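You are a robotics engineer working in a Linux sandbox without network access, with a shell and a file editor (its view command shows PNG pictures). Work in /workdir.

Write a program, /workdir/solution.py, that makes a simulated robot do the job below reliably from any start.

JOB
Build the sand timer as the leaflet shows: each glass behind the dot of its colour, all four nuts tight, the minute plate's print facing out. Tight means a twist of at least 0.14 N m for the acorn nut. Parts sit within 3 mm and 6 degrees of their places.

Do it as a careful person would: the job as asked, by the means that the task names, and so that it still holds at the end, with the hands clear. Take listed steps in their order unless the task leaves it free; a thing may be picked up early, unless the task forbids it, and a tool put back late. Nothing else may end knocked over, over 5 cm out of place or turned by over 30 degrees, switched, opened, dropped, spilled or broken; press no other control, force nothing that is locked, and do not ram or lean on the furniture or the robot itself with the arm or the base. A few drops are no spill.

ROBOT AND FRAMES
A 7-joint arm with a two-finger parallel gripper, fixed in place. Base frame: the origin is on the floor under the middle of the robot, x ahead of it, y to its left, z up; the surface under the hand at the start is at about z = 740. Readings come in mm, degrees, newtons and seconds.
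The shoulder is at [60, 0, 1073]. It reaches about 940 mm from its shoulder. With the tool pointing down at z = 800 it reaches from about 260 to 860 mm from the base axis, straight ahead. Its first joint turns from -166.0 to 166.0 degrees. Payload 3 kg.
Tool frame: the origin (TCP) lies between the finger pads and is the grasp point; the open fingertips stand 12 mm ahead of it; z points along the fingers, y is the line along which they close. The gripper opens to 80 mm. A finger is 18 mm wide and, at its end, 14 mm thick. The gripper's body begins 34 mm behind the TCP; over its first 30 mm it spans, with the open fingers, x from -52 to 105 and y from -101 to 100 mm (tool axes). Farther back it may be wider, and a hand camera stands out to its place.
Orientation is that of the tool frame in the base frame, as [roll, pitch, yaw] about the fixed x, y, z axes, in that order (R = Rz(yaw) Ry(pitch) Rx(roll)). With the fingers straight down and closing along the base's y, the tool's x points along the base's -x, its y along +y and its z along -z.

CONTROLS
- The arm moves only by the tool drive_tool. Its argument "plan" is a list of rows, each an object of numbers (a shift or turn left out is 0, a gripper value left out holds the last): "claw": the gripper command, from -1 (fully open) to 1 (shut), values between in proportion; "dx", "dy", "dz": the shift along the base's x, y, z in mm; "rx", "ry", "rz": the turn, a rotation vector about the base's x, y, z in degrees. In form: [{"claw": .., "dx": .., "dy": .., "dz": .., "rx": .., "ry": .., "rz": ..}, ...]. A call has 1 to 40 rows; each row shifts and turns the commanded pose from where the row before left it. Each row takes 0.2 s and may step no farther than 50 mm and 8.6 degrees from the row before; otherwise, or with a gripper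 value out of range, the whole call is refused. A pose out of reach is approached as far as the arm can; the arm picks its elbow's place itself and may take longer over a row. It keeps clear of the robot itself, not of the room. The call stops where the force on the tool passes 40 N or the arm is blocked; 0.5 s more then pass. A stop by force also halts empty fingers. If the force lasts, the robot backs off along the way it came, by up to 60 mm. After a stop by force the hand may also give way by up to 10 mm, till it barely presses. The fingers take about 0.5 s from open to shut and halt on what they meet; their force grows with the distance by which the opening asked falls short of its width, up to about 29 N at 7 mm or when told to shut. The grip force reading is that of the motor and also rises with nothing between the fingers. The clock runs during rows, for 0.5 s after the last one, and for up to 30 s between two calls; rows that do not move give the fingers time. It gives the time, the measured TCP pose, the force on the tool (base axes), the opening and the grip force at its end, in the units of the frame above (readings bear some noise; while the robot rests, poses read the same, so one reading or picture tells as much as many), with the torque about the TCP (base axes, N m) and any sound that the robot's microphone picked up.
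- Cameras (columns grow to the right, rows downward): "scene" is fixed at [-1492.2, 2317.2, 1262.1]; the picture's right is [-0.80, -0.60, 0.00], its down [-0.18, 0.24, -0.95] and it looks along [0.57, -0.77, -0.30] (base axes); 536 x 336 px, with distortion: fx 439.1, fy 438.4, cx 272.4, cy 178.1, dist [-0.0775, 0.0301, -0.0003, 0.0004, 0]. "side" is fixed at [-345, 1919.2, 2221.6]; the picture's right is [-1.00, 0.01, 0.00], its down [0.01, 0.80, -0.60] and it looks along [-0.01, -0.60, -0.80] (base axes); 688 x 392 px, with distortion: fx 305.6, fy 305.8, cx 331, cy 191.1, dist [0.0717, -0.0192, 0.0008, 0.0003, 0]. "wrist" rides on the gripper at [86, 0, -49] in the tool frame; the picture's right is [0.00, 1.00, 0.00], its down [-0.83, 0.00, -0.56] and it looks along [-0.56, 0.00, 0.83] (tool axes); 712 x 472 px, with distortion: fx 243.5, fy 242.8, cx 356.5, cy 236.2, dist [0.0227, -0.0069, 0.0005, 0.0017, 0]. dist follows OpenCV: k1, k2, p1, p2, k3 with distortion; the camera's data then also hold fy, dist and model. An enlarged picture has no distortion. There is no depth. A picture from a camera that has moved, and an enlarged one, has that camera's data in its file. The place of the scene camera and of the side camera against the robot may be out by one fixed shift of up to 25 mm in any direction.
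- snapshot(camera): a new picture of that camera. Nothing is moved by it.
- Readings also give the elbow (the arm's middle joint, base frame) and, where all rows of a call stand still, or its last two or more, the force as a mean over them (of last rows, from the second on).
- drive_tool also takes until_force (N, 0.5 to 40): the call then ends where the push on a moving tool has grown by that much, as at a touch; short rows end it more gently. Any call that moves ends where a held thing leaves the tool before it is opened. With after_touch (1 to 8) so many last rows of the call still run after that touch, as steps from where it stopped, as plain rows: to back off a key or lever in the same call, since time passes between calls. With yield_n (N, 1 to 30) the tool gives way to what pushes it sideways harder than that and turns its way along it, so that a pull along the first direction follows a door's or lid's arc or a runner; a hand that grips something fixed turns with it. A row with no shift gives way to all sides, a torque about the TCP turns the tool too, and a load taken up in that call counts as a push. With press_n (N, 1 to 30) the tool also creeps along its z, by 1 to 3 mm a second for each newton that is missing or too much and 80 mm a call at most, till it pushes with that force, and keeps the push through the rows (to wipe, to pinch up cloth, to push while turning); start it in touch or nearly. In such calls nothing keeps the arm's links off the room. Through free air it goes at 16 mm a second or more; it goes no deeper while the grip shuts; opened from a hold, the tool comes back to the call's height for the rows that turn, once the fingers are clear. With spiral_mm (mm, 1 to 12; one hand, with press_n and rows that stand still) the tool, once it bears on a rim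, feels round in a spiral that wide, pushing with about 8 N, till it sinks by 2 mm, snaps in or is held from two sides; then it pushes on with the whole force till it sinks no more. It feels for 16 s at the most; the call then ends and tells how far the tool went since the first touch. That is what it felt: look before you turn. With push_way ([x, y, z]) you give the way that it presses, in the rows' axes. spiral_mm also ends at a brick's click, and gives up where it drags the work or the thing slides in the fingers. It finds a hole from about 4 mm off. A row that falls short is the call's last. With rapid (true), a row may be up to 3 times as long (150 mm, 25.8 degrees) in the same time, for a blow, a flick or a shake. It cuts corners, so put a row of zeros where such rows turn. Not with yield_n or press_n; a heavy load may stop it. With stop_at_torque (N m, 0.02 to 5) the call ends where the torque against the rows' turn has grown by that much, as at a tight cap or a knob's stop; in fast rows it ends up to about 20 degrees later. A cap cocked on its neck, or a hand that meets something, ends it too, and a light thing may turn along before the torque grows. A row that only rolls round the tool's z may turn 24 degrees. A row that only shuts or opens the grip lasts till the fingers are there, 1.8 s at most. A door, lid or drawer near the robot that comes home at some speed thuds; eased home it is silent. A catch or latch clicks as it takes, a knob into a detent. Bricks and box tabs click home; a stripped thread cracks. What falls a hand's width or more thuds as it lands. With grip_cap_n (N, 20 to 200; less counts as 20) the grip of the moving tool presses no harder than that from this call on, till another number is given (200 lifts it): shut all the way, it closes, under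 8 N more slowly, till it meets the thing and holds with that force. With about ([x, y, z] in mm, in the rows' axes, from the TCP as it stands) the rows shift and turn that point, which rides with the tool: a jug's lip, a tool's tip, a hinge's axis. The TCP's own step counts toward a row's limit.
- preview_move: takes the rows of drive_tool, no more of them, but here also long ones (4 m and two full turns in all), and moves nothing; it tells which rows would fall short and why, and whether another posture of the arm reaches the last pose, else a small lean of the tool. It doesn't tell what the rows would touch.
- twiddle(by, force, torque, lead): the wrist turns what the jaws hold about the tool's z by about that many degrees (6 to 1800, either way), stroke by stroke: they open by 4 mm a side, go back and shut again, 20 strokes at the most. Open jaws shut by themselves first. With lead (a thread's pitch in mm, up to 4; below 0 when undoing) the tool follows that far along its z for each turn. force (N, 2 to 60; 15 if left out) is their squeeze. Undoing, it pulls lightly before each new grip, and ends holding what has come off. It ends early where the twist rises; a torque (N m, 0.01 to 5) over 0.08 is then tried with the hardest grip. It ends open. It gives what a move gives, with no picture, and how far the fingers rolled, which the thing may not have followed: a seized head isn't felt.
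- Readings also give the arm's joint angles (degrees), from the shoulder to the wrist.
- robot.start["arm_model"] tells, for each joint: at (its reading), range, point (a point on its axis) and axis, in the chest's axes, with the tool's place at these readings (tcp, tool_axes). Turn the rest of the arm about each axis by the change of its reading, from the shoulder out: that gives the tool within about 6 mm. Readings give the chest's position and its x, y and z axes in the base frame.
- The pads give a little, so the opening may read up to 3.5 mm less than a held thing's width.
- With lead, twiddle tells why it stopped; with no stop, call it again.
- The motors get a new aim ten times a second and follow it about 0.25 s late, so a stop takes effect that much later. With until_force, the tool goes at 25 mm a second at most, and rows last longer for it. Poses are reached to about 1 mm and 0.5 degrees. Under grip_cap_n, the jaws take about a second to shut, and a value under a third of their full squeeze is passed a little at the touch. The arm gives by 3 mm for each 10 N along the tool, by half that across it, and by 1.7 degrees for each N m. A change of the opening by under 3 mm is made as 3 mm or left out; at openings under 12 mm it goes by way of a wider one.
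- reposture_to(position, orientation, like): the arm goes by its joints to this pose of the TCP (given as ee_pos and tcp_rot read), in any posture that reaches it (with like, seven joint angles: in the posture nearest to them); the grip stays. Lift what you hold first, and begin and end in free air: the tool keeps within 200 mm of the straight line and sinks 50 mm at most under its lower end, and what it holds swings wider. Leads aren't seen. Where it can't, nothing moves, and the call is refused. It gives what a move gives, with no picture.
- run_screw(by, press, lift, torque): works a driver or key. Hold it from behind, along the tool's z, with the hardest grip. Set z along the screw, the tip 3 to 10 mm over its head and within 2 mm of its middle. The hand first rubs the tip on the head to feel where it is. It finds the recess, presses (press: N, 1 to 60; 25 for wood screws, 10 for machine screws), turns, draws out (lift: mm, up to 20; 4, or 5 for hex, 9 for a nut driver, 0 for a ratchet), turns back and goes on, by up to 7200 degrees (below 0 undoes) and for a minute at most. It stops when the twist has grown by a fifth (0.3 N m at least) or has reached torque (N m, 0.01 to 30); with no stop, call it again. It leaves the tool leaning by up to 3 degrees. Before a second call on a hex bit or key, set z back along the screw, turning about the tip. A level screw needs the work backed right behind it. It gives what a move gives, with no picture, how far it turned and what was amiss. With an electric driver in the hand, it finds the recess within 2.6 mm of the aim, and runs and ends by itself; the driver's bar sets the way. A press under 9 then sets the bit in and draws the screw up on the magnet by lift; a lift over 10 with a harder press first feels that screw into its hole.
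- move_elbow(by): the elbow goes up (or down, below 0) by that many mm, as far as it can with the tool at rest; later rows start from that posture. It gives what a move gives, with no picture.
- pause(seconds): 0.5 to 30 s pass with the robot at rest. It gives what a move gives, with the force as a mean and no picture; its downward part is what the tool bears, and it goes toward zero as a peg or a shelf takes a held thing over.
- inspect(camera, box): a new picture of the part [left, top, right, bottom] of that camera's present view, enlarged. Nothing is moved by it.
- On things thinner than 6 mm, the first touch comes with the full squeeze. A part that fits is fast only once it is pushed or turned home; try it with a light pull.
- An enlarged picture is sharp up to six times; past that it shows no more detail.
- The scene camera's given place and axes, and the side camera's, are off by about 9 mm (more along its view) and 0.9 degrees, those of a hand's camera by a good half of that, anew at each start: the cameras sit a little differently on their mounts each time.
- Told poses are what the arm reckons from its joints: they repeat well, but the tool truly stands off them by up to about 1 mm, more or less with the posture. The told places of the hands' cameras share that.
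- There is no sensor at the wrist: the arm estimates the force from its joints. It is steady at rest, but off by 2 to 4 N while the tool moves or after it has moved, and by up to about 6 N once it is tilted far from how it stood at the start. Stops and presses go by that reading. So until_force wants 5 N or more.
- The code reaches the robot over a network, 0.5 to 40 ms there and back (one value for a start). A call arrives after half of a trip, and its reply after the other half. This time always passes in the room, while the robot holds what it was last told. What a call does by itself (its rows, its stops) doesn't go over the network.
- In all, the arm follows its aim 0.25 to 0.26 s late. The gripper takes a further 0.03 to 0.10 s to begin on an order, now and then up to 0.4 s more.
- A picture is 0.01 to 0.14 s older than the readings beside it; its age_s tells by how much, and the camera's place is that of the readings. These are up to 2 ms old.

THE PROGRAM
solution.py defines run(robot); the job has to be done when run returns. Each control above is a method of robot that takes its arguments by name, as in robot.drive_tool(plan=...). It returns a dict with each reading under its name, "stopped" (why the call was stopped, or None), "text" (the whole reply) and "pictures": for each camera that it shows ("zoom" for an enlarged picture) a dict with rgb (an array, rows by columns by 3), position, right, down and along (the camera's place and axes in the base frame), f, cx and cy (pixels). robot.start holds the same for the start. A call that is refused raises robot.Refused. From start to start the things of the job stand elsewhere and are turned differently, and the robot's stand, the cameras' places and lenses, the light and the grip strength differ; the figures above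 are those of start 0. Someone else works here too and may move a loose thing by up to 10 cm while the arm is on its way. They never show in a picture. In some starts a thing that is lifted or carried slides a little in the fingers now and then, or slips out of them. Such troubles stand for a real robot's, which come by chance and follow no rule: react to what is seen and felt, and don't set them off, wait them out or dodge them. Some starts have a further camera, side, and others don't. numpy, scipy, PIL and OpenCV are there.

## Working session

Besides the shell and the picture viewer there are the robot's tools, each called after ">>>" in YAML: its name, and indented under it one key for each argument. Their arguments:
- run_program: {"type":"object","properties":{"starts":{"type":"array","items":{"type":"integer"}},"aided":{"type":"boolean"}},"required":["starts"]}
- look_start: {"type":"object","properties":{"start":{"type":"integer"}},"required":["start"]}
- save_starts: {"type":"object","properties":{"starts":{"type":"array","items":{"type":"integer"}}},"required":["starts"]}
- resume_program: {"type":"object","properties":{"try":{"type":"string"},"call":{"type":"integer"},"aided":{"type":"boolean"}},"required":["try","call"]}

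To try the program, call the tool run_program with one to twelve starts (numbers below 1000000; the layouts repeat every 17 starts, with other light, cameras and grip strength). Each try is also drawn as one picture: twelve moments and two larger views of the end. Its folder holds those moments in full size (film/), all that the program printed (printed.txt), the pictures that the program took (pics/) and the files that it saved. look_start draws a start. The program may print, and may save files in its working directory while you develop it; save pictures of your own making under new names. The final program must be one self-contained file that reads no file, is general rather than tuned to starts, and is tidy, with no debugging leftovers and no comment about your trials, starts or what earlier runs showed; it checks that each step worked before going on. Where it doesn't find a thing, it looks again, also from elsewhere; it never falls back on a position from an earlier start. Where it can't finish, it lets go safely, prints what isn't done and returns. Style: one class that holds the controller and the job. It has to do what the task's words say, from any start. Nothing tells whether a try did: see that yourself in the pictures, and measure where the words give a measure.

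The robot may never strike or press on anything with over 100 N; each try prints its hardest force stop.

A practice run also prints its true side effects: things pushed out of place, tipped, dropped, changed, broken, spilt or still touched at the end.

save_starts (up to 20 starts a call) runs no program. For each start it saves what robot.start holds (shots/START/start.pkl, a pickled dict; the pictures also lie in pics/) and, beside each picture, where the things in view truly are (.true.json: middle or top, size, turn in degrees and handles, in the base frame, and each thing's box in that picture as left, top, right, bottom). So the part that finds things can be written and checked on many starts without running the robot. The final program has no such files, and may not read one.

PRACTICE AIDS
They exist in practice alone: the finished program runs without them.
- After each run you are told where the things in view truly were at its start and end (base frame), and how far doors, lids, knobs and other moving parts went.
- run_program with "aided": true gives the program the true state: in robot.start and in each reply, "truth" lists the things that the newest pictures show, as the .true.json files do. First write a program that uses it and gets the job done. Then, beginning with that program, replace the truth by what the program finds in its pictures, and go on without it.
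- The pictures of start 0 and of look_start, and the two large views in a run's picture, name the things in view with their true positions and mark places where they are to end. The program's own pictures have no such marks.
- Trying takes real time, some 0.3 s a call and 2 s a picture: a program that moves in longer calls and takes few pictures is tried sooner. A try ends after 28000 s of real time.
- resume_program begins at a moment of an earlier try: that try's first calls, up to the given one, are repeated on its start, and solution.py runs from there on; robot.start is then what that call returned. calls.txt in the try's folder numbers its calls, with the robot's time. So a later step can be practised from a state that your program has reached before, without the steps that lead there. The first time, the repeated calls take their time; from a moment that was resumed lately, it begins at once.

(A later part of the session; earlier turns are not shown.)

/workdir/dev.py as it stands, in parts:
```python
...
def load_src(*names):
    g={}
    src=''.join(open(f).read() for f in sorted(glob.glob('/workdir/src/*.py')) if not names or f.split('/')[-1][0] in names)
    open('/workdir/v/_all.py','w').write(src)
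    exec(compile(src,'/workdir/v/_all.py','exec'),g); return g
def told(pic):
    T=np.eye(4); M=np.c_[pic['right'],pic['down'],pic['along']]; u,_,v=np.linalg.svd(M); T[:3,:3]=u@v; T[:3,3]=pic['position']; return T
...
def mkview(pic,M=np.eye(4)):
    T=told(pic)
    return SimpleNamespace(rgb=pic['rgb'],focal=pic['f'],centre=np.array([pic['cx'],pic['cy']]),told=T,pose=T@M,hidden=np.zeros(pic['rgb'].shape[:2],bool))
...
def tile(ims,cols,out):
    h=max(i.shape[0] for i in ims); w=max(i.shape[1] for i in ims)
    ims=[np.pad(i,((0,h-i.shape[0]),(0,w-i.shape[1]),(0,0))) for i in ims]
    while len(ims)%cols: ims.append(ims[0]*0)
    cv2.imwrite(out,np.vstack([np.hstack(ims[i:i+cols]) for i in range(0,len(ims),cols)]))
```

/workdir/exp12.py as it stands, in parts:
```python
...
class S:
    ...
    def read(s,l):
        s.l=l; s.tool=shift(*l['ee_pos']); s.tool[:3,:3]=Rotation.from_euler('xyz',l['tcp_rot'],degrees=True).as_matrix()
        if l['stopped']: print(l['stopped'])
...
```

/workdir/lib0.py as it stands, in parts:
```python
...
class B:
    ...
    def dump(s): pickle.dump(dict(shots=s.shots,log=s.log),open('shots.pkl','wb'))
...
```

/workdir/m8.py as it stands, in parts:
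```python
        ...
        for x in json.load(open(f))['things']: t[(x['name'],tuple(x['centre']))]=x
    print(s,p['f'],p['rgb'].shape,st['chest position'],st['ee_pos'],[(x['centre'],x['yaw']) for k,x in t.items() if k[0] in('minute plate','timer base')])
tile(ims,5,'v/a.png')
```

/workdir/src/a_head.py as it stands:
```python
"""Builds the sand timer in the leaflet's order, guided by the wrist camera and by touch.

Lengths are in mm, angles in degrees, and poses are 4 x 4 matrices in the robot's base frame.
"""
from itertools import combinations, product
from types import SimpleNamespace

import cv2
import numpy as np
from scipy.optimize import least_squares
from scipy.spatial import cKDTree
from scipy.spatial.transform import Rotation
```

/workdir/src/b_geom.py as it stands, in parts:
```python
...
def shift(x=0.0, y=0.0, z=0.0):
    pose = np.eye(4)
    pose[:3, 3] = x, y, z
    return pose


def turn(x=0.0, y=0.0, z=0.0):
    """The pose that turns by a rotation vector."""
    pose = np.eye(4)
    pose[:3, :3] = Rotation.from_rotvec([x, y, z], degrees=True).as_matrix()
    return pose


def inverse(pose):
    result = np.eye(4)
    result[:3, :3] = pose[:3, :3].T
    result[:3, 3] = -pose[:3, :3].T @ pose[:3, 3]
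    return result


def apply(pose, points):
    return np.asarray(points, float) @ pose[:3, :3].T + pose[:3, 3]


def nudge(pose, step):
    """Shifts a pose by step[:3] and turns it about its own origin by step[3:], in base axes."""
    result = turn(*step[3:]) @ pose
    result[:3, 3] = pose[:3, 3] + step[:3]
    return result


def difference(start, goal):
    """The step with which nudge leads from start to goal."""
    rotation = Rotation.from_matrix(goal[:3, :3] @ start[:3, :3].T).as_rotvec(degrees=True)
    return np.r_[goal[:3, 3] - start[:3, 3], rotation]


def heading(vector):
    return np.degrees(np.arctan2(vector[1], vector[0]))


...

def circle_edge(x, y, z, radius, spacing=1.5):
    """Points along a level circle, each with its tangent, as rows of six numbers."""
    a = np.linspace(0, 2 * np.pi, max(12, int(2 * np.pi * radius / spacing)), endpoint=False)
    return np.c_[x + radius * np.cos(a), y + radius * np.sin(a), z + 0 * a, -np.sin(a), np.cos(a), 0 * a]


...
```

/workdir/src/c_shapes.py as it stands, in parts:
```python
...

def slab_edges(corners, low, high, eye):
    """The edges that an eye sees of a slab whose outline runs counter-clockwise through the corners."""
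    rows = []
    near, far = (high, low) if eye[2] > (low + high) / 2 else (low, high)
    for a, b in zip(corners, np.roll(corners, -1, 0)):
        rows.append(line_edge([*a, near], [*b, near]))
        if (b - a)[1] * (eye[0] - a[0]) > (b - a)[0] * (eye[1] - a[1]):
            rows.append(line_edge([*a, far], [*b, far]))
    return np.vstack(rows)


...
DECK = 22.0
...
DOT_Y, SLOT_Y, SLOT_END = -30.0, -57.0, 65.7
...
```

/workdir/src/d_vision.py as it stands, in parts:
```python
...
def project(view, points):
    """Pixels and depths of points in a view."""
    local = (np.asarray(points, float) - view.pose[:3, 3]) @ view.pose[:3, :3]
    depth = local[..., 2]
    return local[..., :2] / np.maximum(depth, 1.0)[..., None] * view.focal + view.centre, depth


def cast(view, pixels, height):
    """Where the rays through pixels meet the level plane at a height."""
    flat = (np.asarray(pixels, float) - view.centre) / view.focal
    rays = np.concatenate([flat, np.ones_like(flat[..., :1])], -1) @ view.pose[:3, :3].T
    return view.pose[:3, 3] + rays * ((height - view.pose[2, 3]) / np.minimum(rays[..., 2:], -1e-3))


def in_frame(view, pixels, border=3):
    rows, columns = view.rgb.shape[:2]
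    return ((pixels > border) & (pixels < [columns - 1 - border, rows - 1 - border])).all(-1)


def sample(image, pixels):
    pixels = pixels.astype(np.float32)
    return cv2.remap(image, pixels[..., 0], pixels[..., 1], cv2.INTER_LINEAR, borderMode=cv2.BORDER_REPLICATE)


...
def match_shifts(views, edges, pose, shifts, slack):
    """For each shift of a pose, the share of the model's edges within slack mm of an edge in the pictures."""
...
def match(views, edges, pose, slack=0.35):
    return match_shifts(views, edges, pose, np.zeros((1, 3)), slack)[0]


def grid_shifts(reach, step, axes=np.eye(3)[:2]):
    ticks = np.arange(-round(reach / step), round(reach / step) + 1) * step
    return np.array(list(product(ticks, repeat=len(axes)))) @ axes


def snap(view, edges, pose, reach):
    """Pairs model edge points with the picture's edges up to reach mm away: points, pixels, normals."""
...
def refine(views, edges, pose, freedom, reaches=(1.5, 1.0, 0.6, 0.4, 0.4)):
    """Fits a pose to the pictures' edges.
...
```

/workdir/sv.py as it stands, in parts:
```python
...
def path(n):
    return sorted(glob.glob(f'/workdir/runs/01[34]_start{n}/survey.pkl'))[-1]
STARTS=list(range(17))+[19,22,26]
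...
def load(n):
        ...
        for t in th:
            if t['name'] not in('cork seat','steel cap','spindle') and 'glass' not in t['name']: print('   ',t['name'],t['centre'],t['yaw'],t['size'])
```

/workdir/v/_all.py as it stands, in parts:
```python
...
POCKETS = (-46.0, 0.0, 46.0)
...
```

View /workdir/v/a.png

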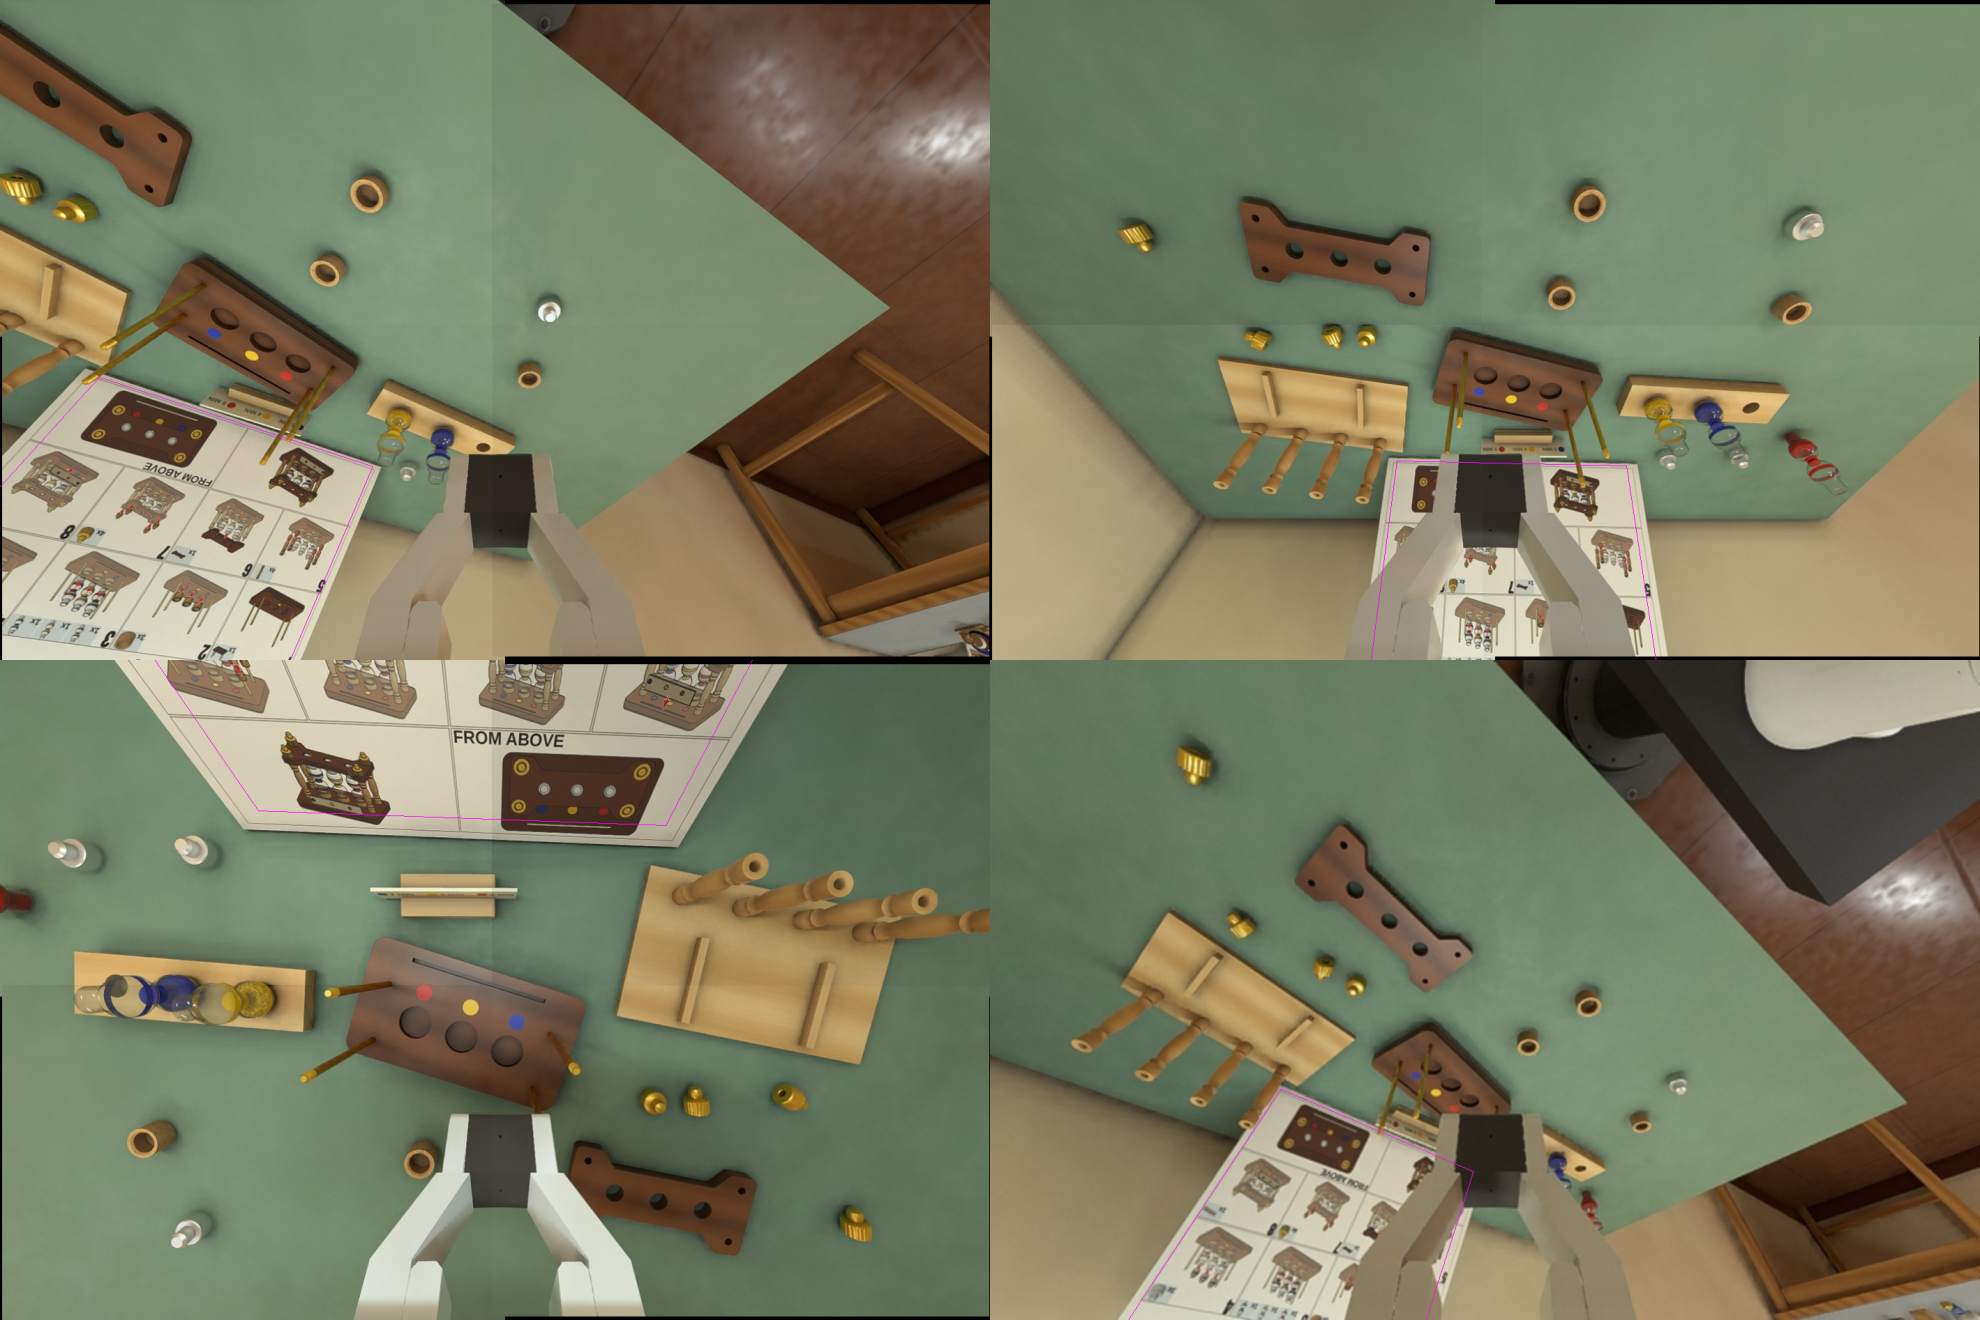

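```bash
cd /workdir; python - <<'E'
import re
s=open('src/a_head.py').read()
s=s.replace("from itertools import combinations, product","from itertools import permutations, product").replace("from scipy.spatial import cKDTree","from scipy.spatial import ConvexHull")
open('src/a_head.py','w').write(s)
s=open('src/b_geom.py').read()
s=s.replace('''def circle_edge(''','''def corners(xs, ys, zs):
    return np.array(list(product(xs, ys, zs)), float)


def circle_edge(''')
open('src/b_geom.py','w').write(s)
s=open('src/c_shapes.py').read()
s=s.replace("def slab_edges(corners,","def slab_edges(outline,").replace("runs counter-clockwise through the corners","runs counter-clockwise").replace("zip(corners, np.roll(corners, -1, 0))","zip(outline, np.roll(outline, -1, 0))")
open('src/c_shapes.py','w').write(s)
s=open('src/d_vision.py').read()
s=s.replace('''def sample(image''','''def crop(views, point, radius, most=3):
    """The parts of the views that show a place best, at most so many."""
    found = []
    for view in views:
        pixel, depth = project(view, point)
        if depth > 30 and in_frame(view, pixel) and not view.hidden[int(pixel[1]), int(pixel[0])]:
            box = project(view, point + corners(*[(-radius, radius)] * 3))[0]
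            (left, top), (right, bottom) = np.maximum(box.min(0), 0).astype(int), box.max(0).astype(int)
            part = SimpleNamespace(rgb=view.rgb[top:bottom, left:right], hidden=view.hidden[top:bottom, left:right],
                                   centre=view.centre - [left, top], focal=view.focal, pose=view.pose, table=view.table)
            shown = (~part.hidden).sum() / np.prod(np.ptp(box, axis=0))
            found.append((shown * view.focal / np.linalg.norm(point - view.pose[:3, 3]), part))
    return [part for _, part in sorted(found, key=lambda entry: -entry[0])[:most]]


def sample(image''')
open('src/d_vision.py','w').write(s)
E
cat > src/e_hand.py <<'E'


# ---------------------------------------------------------------- the hand

BODY = [np.r_[corners((-20, 20), (-103, 103), (-35,)), corners((-31, 31), (-103, 103), (-95, -115))],
        corners((-52, 0), (-17, 17), (-45, -115)),
        corners((0, 110), (-22, 22), (-38, -115)),
        corners((-90, 90), (-45, 45), (-112, -215))]
FINGER = [corners((-9.2, 9.2), (0, 14.2), (12.2, -5.5)),
          np.r_[corners((-10, 10), (6, 16), (-5,)), corners((-11, 11), (6, 27), (-28, -40))],
          corners((-11, 11), (0, 27), (-28, -40))]


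def fingers(gap):
    return [(solid + [0, gap / 2, 0]) * [1, side, 1] for solid in FINGER for side in (-1, 1)]


def hide(view, solids):
    """Marks as hidden what lies behind some convex solids."""
    mask = view.hidden.astype(np.uint8)
    for solid in solids:
        pixels = np.clip(project(view, solid)[0], -9000, 9000)
        cv2.fillConvexPoly(mask, cv2.convexHull(pixels.astype(np.int32)), 1)
    view.hidden = mask > 0


def hide_hand(view, tool, gap, margin):
    solids = fingers(gap) + [corners((-21, 21), (-103, 103), (-36, -42))]
    view.hidden = np.zeros(view.rgb.shape[:2], bool)
    hide(view, [apply(tool, solid + margin * np.sign(solid - solid.mean(0))) for solid in solids])
E
cat > src/f_scene.py <<'E'


# ---------------------------------------------------------------- finding things

# Ranges of log(red / green) and log(blue / green), each less that of the table.
TINTS = {
    "table": ((-0.12, 0.075), (-0.13, 0.09)),
    "white": ((0.05, 0.33), (0.05, 0.4)),
    "wood": ((0.2, 0.72), (-0.6, -0.08)),
    "walnut": ((0.4, 1.0), (-0.4, 0.2)),
    "brass": ((0.1, 1.0), (-4, -0.5)),
    "yellow": ((0.1, 0.7), (-4, -0.45)),
    "red": ((0.8, 4), (-0.15, 1)),
    "blue": ((-1, 0.35), (0.5, 4)),
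}
SANDS = ("blue", "yellow", "red")
CELL, CELLS = 3.0, (560, 760)
MAP = np.array([[CELL, 0, -500], [0, CELL, -1140], [0, 0, 1]])


def tint(rgb):
    level = np.log(cv2.GaussianBlur(rgb.astype(np.float32), (0, 0), 0.8) + 6)
    return level[..., ::2] - level[..., 1:2]


def table_tint(rgb):
    """The table's tint in a picture that shows mostly table."""
    tints = tint(rgb).reshape(-1, 2)[::7]
    middle = np.median(tints[tints[:, 0] <= np.percentile(tints[:, 0], 40)], axis=0)
    return np.median(tints[(np.abs(tints - middle) < 0.08).all(1)], axis=0)


def coloured(view, colour):
    """The mask of a view's pixels that have one of the kit's colours."""
    if not hasattr(view, "colours"):
        tints = tint(view.rgb) - view.table
        view.colours = np.zeros(tints.shape[:2], np.uint8)
        for bit, ranges in enumerate(TINTS.values()):
            view.colours |= cv2.inRange(tints, *np.transpose(ranges)) & (1 << bit)
        view.colours[view.hidden] = 0
    return view.colours & (1 << list(TINTS).index(colour)) > 0


def patches(mask):
    """For each patch of a mask: its pixels, as rows of column and row."""
    count, labels, boxes, _ = cv2.connectedComponentsWithStats(mask.astype(np.uint8))
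    return [np.argwhere(labels[y:y + h, x:x + w] == label)[:, ::-1] + [x, y]
            for label, (x, y, w, h, area) in enumerate(boxes) if label and area > 3]


def find_base(views, table):
    """The base's pose, found by its row of three dots, and the dots' colours from -x to +x."""
    best = 0.3, None, None
    for view in views:
        dots = []
        for colour in SANDS:
            for patch in patches(coloured(view, colour)):
                points = cast(view, patch, table + DECK)
                if len(patch) > 12 and 2.5 < np.sqrt(np.linalg.eigvalsh(np.cov(points[:, :2].T))).clip(0, 9).min() \
                        and np.ptp(points, axis=0).max() < 22:
                    dots.append((colour, points.mean(0)))
        for row in permutations(dots, 3):
            colours, (first, middle, last) = zip(*row)
            if len(set(colours)) == 3 and abs(np.linalg.norm(last - first) - 92) < 7 \
                    and np.linalg.norm(first + last - 2 * middle) < 6:
                pose = shift(*middle) @ turn(z=heading(last - first)) @ shift(0, -DOT_Y, -DECK)
                near = crop([view], pose[:3, 3], 130)
                pose = refine(near, base_edges, pose, 2 * np.eye(6), (4, 2, 1))
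                score = match(near, base_edges, pose, 1.0) - match(near, base_edges, pose @ shift(0, 2 * DOT_Y) @ turn(z=180), 1.0) / 2
                if score > best[0]:
                    best = score, shift(*apply(pose, [0, 0, DECK])[:2], table) @ turn(z=heading(pose[:3, 0])), colours
    return best[1:]


def calibrate(views, base):
    """From views of the base: the correction to the camera's told pose, the base's pose and the misfit in mm."""
    pairs = []
    for view in views:
        shifts = grid_shifts(20, 2)
        pose = shift(*shifts[match_shifts([view], bare_base_edges, base, shifts, 3).argmax()]) @ base
        pose = refine([view], bare_base_edges, pose, 3 * np.eye(6), (4, 3, 2, 1, 0.6, 0.4))
        if match([view], bare_base_edges, pose) > 0.5:
            points, pixels, normals = snap(view, bare_base_edges, pose, 0.5)
            pairs.append((view, apply(inverse(pose), points), pixels, normals))

    def unpack(x):
        return shift(*x[:3]) @ turn(*x[3:6]), nudge(base, np.r_[x[6:9], 0, 0, x[9]])

    def errors(x):
        correction, pose = unpack(x)
        rows = [x[:10] / [20, 20, 20, 2, 2, 2, 50, 50, 1.5, 10], x[10:] / np.tile([0.2] * 3 + [0.04] * 3, len(pairs))]
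        for (view, points, pixels, normals), play in zip(pairs, x[10:].reshape(-1, 6)):
            camera = SimpleNamespace(pose=nudge(view.pose @ correction, play), focal=view.focal, centre=view.centre)
            seen, depth = project(camera, apply(pose, points))
            rows.append(((seen - pixels) * normals).sum(1) * depth / view.focal * 3)
        return np.concatenate(rows)

    if len(pairs) < 3:
        return np.eye(4), base, np.inf
    rough = least_squares(errors, np.zeros(10 + 6 * len(pairs)), max_nfev=8)
    fit = least_squares(errors, rough.x, loss="soft_l1", max_nfev=12)
    return *unpack(fit.x), np.abs(fit.x[10:].reshape(-1, 6)[:, :3]).max()
E
mv src/e_arm.py src/g_arm.py
cat > sv2.py <<'E'
from sv import *
g=load_src(); globals().update({k:v for k,v in g.items() if k[0]!='_'})
import time,os,sys
def tiles(n,cal=True):
    d=pickle.load(open(path(n),'rb')); out=[]; ref=None
    M,W=pickle.load(open(f'v/cal_{n}.pkl','rb')) if cal else (np.eye(4),None)
    for v in d['views']:
        for p in v['pics']:
            p['rgb']=cv2.imdecode(p['rgb'],1)
            if ref is None: ref=table_tint(p['rgb'])
            w=mkview(p,M); w.name=v['name']; w.table=ref; w.tool=v['tool']; w.gap=v['gap']; hide_hand(w,v['tool'],v['gap'],1.5 if cal else 6); out.append(w)
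    th=[]
    for t in d['truth']+d['start']['truth']:
        if not any(t['name']==u['name'] and np.hypot(*np.subtract(t['centre'][:2],u['centre'][:2]))<8 for u in th): th.append(t)
    return d,out,th,W
E
cat > t4.py <<'E'
from sv2 import *
for n in map(int,sys.argv[1:]) if sys.argv[1:] else STARTS:
    d,V,th,_=tiles(n,False); t=time.time()
    W,col=find_base([v for v in V if v.name in('start','around','near')],740); t1=time.time()-t
    b=[t for t in th if t['name']=='timer base'][0]; T=shift(*b['centre'][:2],740)@turn(z=b['yaw'])@shift(0,12,0)
    if W is None: print(n,'none'); continue
    M,W2,mis=calibrate([v for v in V if v.name=='base'],W)
    pickle.dump((M,W2),open(f'v/cal_{n}.pkl','wb'))
    print(n,''.join(c[0] for c in col),np.round(difference(T,W)[[0,1,5]],1),np.round(difference(T,W2)[[0,1,2,5]],1),np.round(difference(np.eye(4),M),2),'%.2f %.1f %.1f'%(mis,t1,time.time()-t-t1))
E
python t4.py
```

```text
0 byr [-2.3  0.7  0.5] [ 0.9 -0.2 -0.3  0.6] [-1.81  1.24  4.53 -0.05 -0.06 -0.24] 0.40 0.3 0.6
1 byr [-7.2  1.  -0. ] [ 1.   0.  -0.2  0.2] [ 1.09  4.1  -2.73 -0.73 -0.12  0.17] 0.22 0.4 0.6
2 byr [ 0.5 -0.1 -0.6] [-0.1  1.3  0.7 -0.4] [ 0.17 -1.3   1.07  0.1  -0.08 -0.19] 0.23 0.4 0.6
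3 byr [ 5.8 -4.9 -0.1] [ 0.1  0.2 -0.1 -0.2] [ 0.23 -4.42 -5.03  0.34  0.11  0.2 ] 0.17 0.6 0.6
4 byr [-4.4  3.5  0.2] [ 0.4  0.4 -0.9 -0.1] [-1.79 -1.94  0.58 -0.17 -0.49 -0.13] 0.38 0.4 0.7
5 byr [-9.1  1.   0.1] [-0.  -0.1 -0.5  0.3] [ 1.65  3.21  2.82 -0.56 -0.16 -0.25] 0.51 0.4 0.6
6 byr [ -6.6 -11.2   1.2] [-0.6 -1.2  3.8  0.1] [  5.96   2.45 -16.96   0.1    0.09   0.37] 10.07 0.3 0.7
7 byr [-3.   7.5  0.4] [ 0.  -0.1 -0.3  0.1] [-2.38 -0.92  0.92 -0.36 -0.74 -0.02] 0.15 0.4 0.6
8 byr [-1.3  8.1  0.6] [ 0.3 -0.2 -0.3  0.2] [-6.82 -0.8  -4.46  0.13 -0.07  0.09] 0.19 0.6 0.6
9 byr [ 3.5 -1.   0.2] [0.4 0.5 0.1 0.3] [-2.44  0.06 -8.38 -0.25 -0.29 -0.04] 0.21 0.4 0.6
10 byr [ 6.4 -4.6  0.3] [-0.6 -0.8  0.2 -0.4] [  3.34   0.03 -11.4    0.41  -0.04   0.52] 0.34 0.3 0.7
11 byr [-0.4 -6.   0.4] [-0.3  0.1 -0.6 -0. ] [ 6.11 -1.59 -6.03 -0.26 -0.21  0.2 ] 0.24 0.8 0.4
12 byr [-6.5 -6.5 -0.5] [-0.4 -0.9 -0.2 -0.6] [ 0.58  0.47  7.64 -0.62  0.01  0.13] 0.19 0.5 0.6
13 byr [0.4 4.6 0.6] [-0.3 -0.3 -0.7  0.2] [-3.37  1.23  7.1   0.43  0.05  0.07] 0.25 0.2 0.6
14 byr [-1.3  0.9  1. ] [-0.2 -0.6  0.3  0.3] [ 0.45 -0.85 -2.36 -0.15 -0.5   0.64] 0.23 0.4 0.6
15 byr [-4.1  6.1  0. ] [ 0.6  0.1 -0.7 -0.3] [-0.28  3.27  3.51  0.32 -0.74 -0.01] 0.32 0.6 0.7
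16 byr [-0.3  4.5  0.3] [-0.7  1.4 -0.2  1. ] [-2.06 -4.81  3.02 -0.04  0.23 -0.8 ] 0.52 0.4 0.6
19 byr [-8.3 -3.3 -0.8] [ 0.3  0.5 -0.3 -0.7] [ 3.06  6.08  7.47  0.15 -0.03  0.23] 0.36 0.3 0.6
22 byr [ 8.7 -8.3 -0.1] [ 0.2  0.5 -0.1  0.3] [ 8.13 -6.18 -0.65  0.43  0.12 -0.19] 0.34 0.5 0.6
26 byr [-8.6 -0.1  0.8] [-0.4 -0.  -0.4  0.3] [ 0.71  2.54  5.96  0.03 -0.53 -0.35] 0.28 0.4 0.6/workdir/v/_all.py:433: RuntimeWarning: invalid value encountered in sqrt
  if len(patch) > 12 and 2.5 < np.sqrt(np.linalg.eigvalsh(np.cov(points[:, :2].T))).clip(0, 9).min() \
```

```bash
cd /workdir; cat > t5.py <<'E'
from sv2 import *
ims=[]
for n in STARTS:
    d,V,th,W=tiles(n); 
    _,S,_=load(n); v=S[7]; M=pickle.load(open(f'v/cal_{n}.pkl','rb'))[0]; v.pose=v.told@M
    # rectify onto the plane x=9 of the tool
    ys,zs=np.meshgrid(np.arange(-22,22,.125),np.arange(16,-14,-.125))
    px=project(v,apply(v.tool,np.dstack([9+0*ys,ys,zs])))[0]
    im=sample(v.rgb,px)[...,::-1].copy()
    for y in (-14,0,14): cv2.line(im,(int((y+22)*8),0),(int((y+22)*8),50),(0,0,255),1)
    cv2.line(im,(0,32),(400,32),(0,0,255),1); cv2.putText(im,str(n),(5,20),0,.7,(0,0,255),2)
    ims.append(im)
tile(ims,5,'v/a.png')
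E
python t5.py
```

```text
(no output)
```

View /workdir/v/a.png

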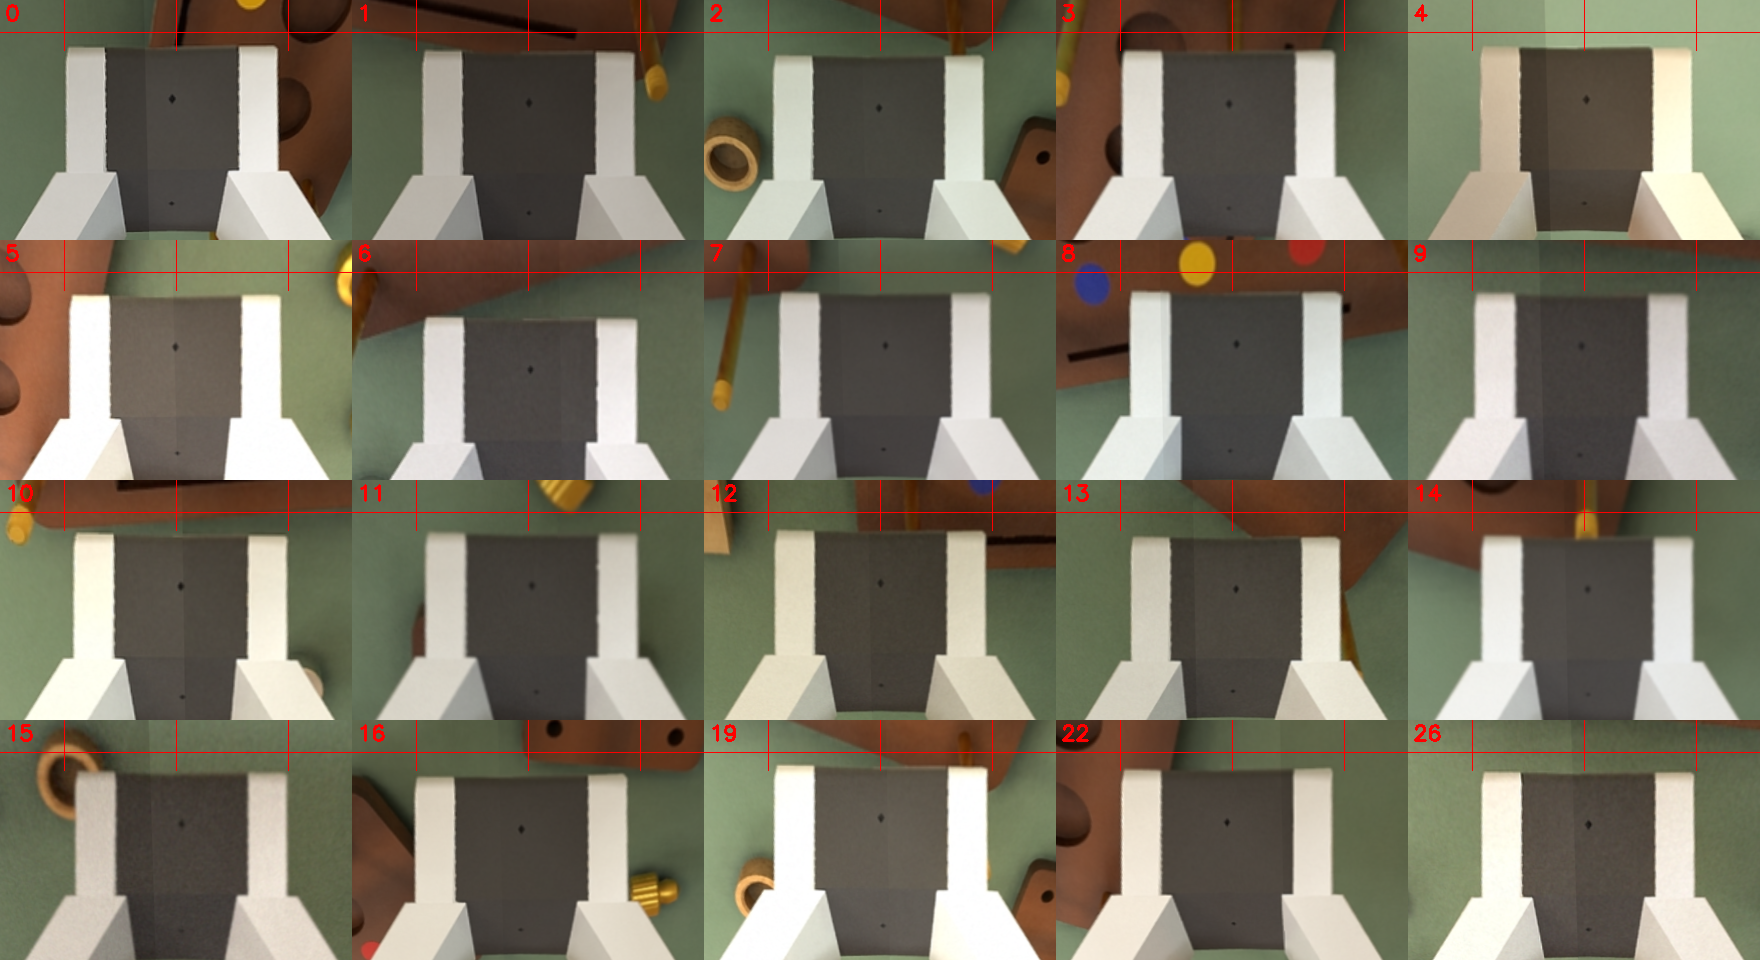

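```bash
cd /workdir; python - <<'E'
s=open('src/f_scene.py').read()
s=s.replace('''                if len(patch) > 12 and 2.5 < np.sqrt(np.linalg.eigvalsh(np.cov(points[:, :2].T))).clip(0, 9).min() \\
                        and np.ptp(points, axis=0).max() < 22:
''','''                if len(patch) > 12 and all(7 < side < 22 for side in cv2.minAreaRect(points[:, :2].astype(np.float32))[1]):
''')
s=s.replace('''        shifts = grid_shifts(20, 2)
        pose = shift(*shifts[match_shifts([view], bare_base_edges, base, shifts, 3).argmax()]) @ base
        pose = refine([view], bare_base_edges, pose, 3 * np.eye(6), (4, 3, 2, 1, 0.6, 0.4))
        if match([view], bare_base_edges, pose) > 0.5:
            points, pixels, normals = snap(view, bare_base_edges, pose, 0.5)
            pairs.append((view, apply(inverse(pose), points), pixels, normals))
''','''        shifts = grid_shifts(20, 2)
        guesses = [shift(*shifts[match_shifts([view], bare_base_edges, base, shifts, 3).argmax()]) @ base,
                   find_base([view], base[2, 3])[0]]
        poses = [refine([view], bare_base_edges, guess, 3 * np.eye(6), (4, 3, 2, 1, 0.6, 0.4))
                 for guess in guesses if guess is not None]
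        pose = max(poses, key=lambda pose: match([view], bare_base_edges, pose))
        if match([view], bare_base_edges, pose) > 0.6:
            points, pixels, normals = snap(view, bare_base_edges, pose, 0.5)
            pairs.append((view, apply(inverse(pose), points), pixels, normals))
''')
s=s.replace("        if match([view], bare_base_edges, pose) > 0.6:","        print('   %.2f'%match([view], bare_base_edges, pose),end='')\n        if match([view], bare_base_edges, pose) > 0.6:")
open('src/f_scene.py','w').write(s)
E
python t4.py
```

```text
   0.98   0.98   0.98   0.970 byr [-2.3  0.7  0.5] [ 0.9 -0.2 -0.3  0.6] [-1.81  1.24  4.53 -0.05 -0.06 -0.24] 0.40 0.4 1.4
   0.98   0.99   0.98   0.981 byr [-7.2  1.  -0. ] [ 1.   0.  -0.2  0.2] [ 1.09  4.1  -2.73 -0.73 -0.12  0.17] 0.22 0.4 1.4
   0.98   0.98   0.98   0.982 byr [ 0.5 -0.1 -0.6] [-0.1  1.3  0.7 -0.4] [ 0.17 -1.3   1.07  0.1  -0.08 -0.19] 0.23 0.4 1.4
   1.00   0.98   0.97   0.983 byr [ 5.8 -4.9 -0.1] [ 0.1  0.2 -0.1 -0.2] [ 0.23 -4.42 -5.03  0.34  0.11  0.2 ] 0.17 0.5 1.5
   0.98   0.98   0.97   0.984 byr [-4.4  3.5  0.2] [ 0.4  0.4 -0.9 -0.1] [-1.79 -1.94  0.58 -0.17 -0.49 -0.13] 0.38 0.4 1.5
   0.99   0.96   0.97   0.975 byr [-9.1  1.   0.1] [-0.  -0.1 -0.5  0.3] [ 1.65  3.21  2.82 -0.56 -0.16 -0.25] 0.51 0.4 0.9
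   0.98   0.98   0.97   0.986 byr [ -6.6 -11.2   1.2] [ 0.3 -1.   0.9 -0.1] [  6.64   0.79 -14.47  -0.02   0.03   0.47] 0.26 0.3 1.5
   0.97   0.99   0.98   0.997 byr [-3.   7.5  0.4] [ 0.  -0.1 -0.3  0.1] [-2.38 -0.92  0.92 -0.36 -0.74 -0.02] 0.15 0.3 1.4
   0.98   0.98   0.97   0.968 byr [-1.3  8.1  0.6] [ 0.3 -0.2 -0.3  0.2] [-6.82 -0.8  -4.46  0.13 -0.07  0.09] 0.19 0.6 1.5
   0.97   0.99   0.98   0.939 byr [ 3.5 -1.   0.2] [0.4 0.5 0.1 0.3] [-2.44  0.06 -8.38 -0.25 -0.29 -0.04] 0.21 0.4 1.4
   0.98   0.97   0.97   0.9810 byr [ 6.4 -4.6  0.3] [-0.6 -0.8  0.2 -0.4] [  3.34   0.03 -11.4    0.41  -0.04   0.52] 0.34 0.4 1.4
   0.97   0.96   0.9711 byr [-0.4 -6.   0.4] [-0.3  0.1 -0.6 -0. ] [ 6.11 -1.59 -6.03 -0.26 -0.21  0.2 ] 0.24 0.7 1.0
   0.97   0.97   0.97   0.9812 byr [-6.5 -6.5 -0.5] [-0.4 -0.9 -0.2 -0.6] [ 0.58  0.47  7.64 -0.62  0.01  0.13] 0.19 0.5 1.3
   0.98   0.96   0.97   0.9613 byr [0.4 4.6 0.6] [-0.3 -0.3 -0.7  0.2] [-3.37  1.23  7.1   0.43  0.05  0.07] 0.25 0.2 1.4
   0.96   0.97   0.98   0.9814 byr [-1.3  0.9  1. ] [-0.2 -0.6  0.3  0.3] [ 0.45 -0.85 -2.36 -0.15 -0.5   0.64] 0.23 0.4 1.3
   0.96   0.98   0.96   0.9615 byr [-4.1  6.1  0. ] [ 0.6  0.1 -0.7 -0.3] [-0.28  3.27  3.51  0.32 -0.74 -0.01] 0.32 0.6 1.4
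   0.98   0.98   0.99   0.9916 byr [-0.3  4.5  0.3] [-0.7  1.4 -0.2  1. ] [-2.06 -4.81  3.02 -0.04  0.23 -0.8 ] 0.52 0.4 1.3
19 none
   0.98   0.98   0.96   0.9822 byr [ 8.7 -8.3 -0.1] [ 0.2  0.5 -0.1  0.3] [ 8.13 -6.18 -0.65  0.43  0.12 -0.19] 0.34 0.4 1.3
   0.98   0.99   0.98   0.9626 byr [-8.6 -0.1  0.8] [-0.4 -0.  -0.4  0.3] [ 0.71  2.54  5.96  0.03 -0.53 -0.35] 0.28 0.3 1.5
```

```bash
cd /workdir; sed -i "/print('   %.2f'/d; s/pose) > 0.6:/pose) > 0.8:/" src/f_scene.py; cat > t6.py <<'E'
from sv2 import *
from collections import defaultdict
S=defaultdict(list)
for n in STARTS:
    d,V,th,W=tiles(n)
    pts=[('dot'+c,apply(W,[x,-30,22])) for c,x in zip('byr',POCKETS)]+[('deck',apply(W,[x,y,22])) for x in (-60,0,60) for y in (-45,30)]
    for t in th:
        c=np.array(t['centre']); k=t['name']
        if 'glass' in k: pts.append((k,c+[0,0,-23]))
        elif k=='timer top': pts+=[(k,apply(shift(*c)@turn(z=t['yaw']),[x,y,6])) for x in (-70,23) for y in (-12,12)]
        elif k=='spindle': pts+=[(k,c+[0,0,z]) for z in (0,25)]
        elif k=='minute plate': pts+=[(k,apply(shift(*c)@turn(z=t['yaw']),[x,0,12])) for x in (-45,45)]
        elif k in('cork seat','steel cap','acorn nut'): pts+=[(k,c+[x,y,0]) for x,y in ((0,0),(5,5),(-5,5),(0,-6))]
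    for v in V:
        if v.name not in('near','far','base'): continue
        T=tint(v.rgb)-v.table
        for k,p in pts:
            px,dep=project(v,p)
            if dep>30 and in_frame(v,px) and not v.hidden[int(px[1]),int(px[0])]: S[k].append(np.r_[T[int(px[1]),int(px[0])],n])
import PIL.Image
im=np.full((900,1500,3),255,np.uint8); cols=[(255,0,0),(0,200,255),(0,0,255),(30,50,100),(60,160,200),(255,150,100),(150,150,150),(0,255,255),(150,100,255),(0,100,200),(0,0,0),(0,200,0),(200,0,200)]
for (k,a),c in zip(S.items(),cols):
    a=np.array(a); print('%-18s'%k,c,len(a),np.round(np.percentile(a[:,0],[2,10,50,90,98]),2),np.round(np.percentile(a[:,1],[2,10,50,90,98]),2))
    for u,v,_ in a: cv2.circle(im,(int(900+v*500),int(800-u*500)),1,c,-1)
for t in np.arange(-2,2,.2):
    cv2.line(im,(int(900+t*500),0),(int(900+t*500),900),(220,220,220)); cv2.line(im,(0,int(800-t*500)),(1500,int(800-t*500)),(220,220,220)); cv2.putText(im,'%.1f'%t,(int(900+t*500),890),0,.4,(0,0,0)); cv2.putText(im,'%.1f'%t,(0,int(800-t*500)),0,.4,(0,0,0))
cv2.imwrite('v/a.png',im)
E
python t6.py
```

```text
timer top          (255, 0, 0) 322 [0.32 0.43 0.59 0.62 0.64] [-0.31 -0.29 -0.21  0.03  0.13]
doty               (0, 200, 255) 197 [0.08 0.12 0.33 0.39 0.42] [-1.74 -1.4  -0.97 -0.62 -0.45]
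dotr               (0, 0, 255) 201 [0.5  0.87 1.23 1.43 1.46] [-0.81 -0.05  0.04  0.16  0.18]
deck               (30, 50, 100) 1159 [0.3  0.36 0.5  0.57 0.6 ] [-0.71 -0.17 -0.07  0.09  0.14]
cork seat          (60, 160, 200) 1187 [0.3  0.35 0.39 0.45 0.5 ] [-0.42 -0.32 -0.21 -0.14 -0.1 ]
steel cap          (255, 150, 100) 1106 [0.09 0.13 0.18 0.22 0.26] [0.03 0.07 0.12 0.18 0.23]
yellow sand glass  (150, 150, 150) 91 [0.27 0.33 0.37 0.4  0.42] [-0.94 -0.87 -0.68 -0.41 -0.25]
dotb               (0, 255, 255) 194 [-0.02 -0.01  0.03  0.11  0.15] [0.63 0.73 0.98 1.06 1.09]
spindle            (150, 100, 255) 574 [0.38 0.42 0.48 0.52 0.54] [-0.49 -0.43 -0.36 -0.27 -0.23]
minute plate       (0, 100, 200) 257 [0.09 0.14 0.23 0.27 0.36] [-0.38 -0.09 -0.04  0.08  0.15]
acorn nut          (0, 0, 0) 527 [0.14 0.24 0.38 0.48 0.55] [-1.58 -1.25 -0.87 -0.41 -0.14]
blue sand glass    (0, 200, 0) 72 [0.08 0.11 0.16 0.21 0.29] [0.31 0.42 0.65 0.77 0.81]
red sand glass     (200, 0, 200) 63 [0.25 0.6  0.96 1.07 1.14] [-0.08 -0.01  0.03  0.11  0.42]
```

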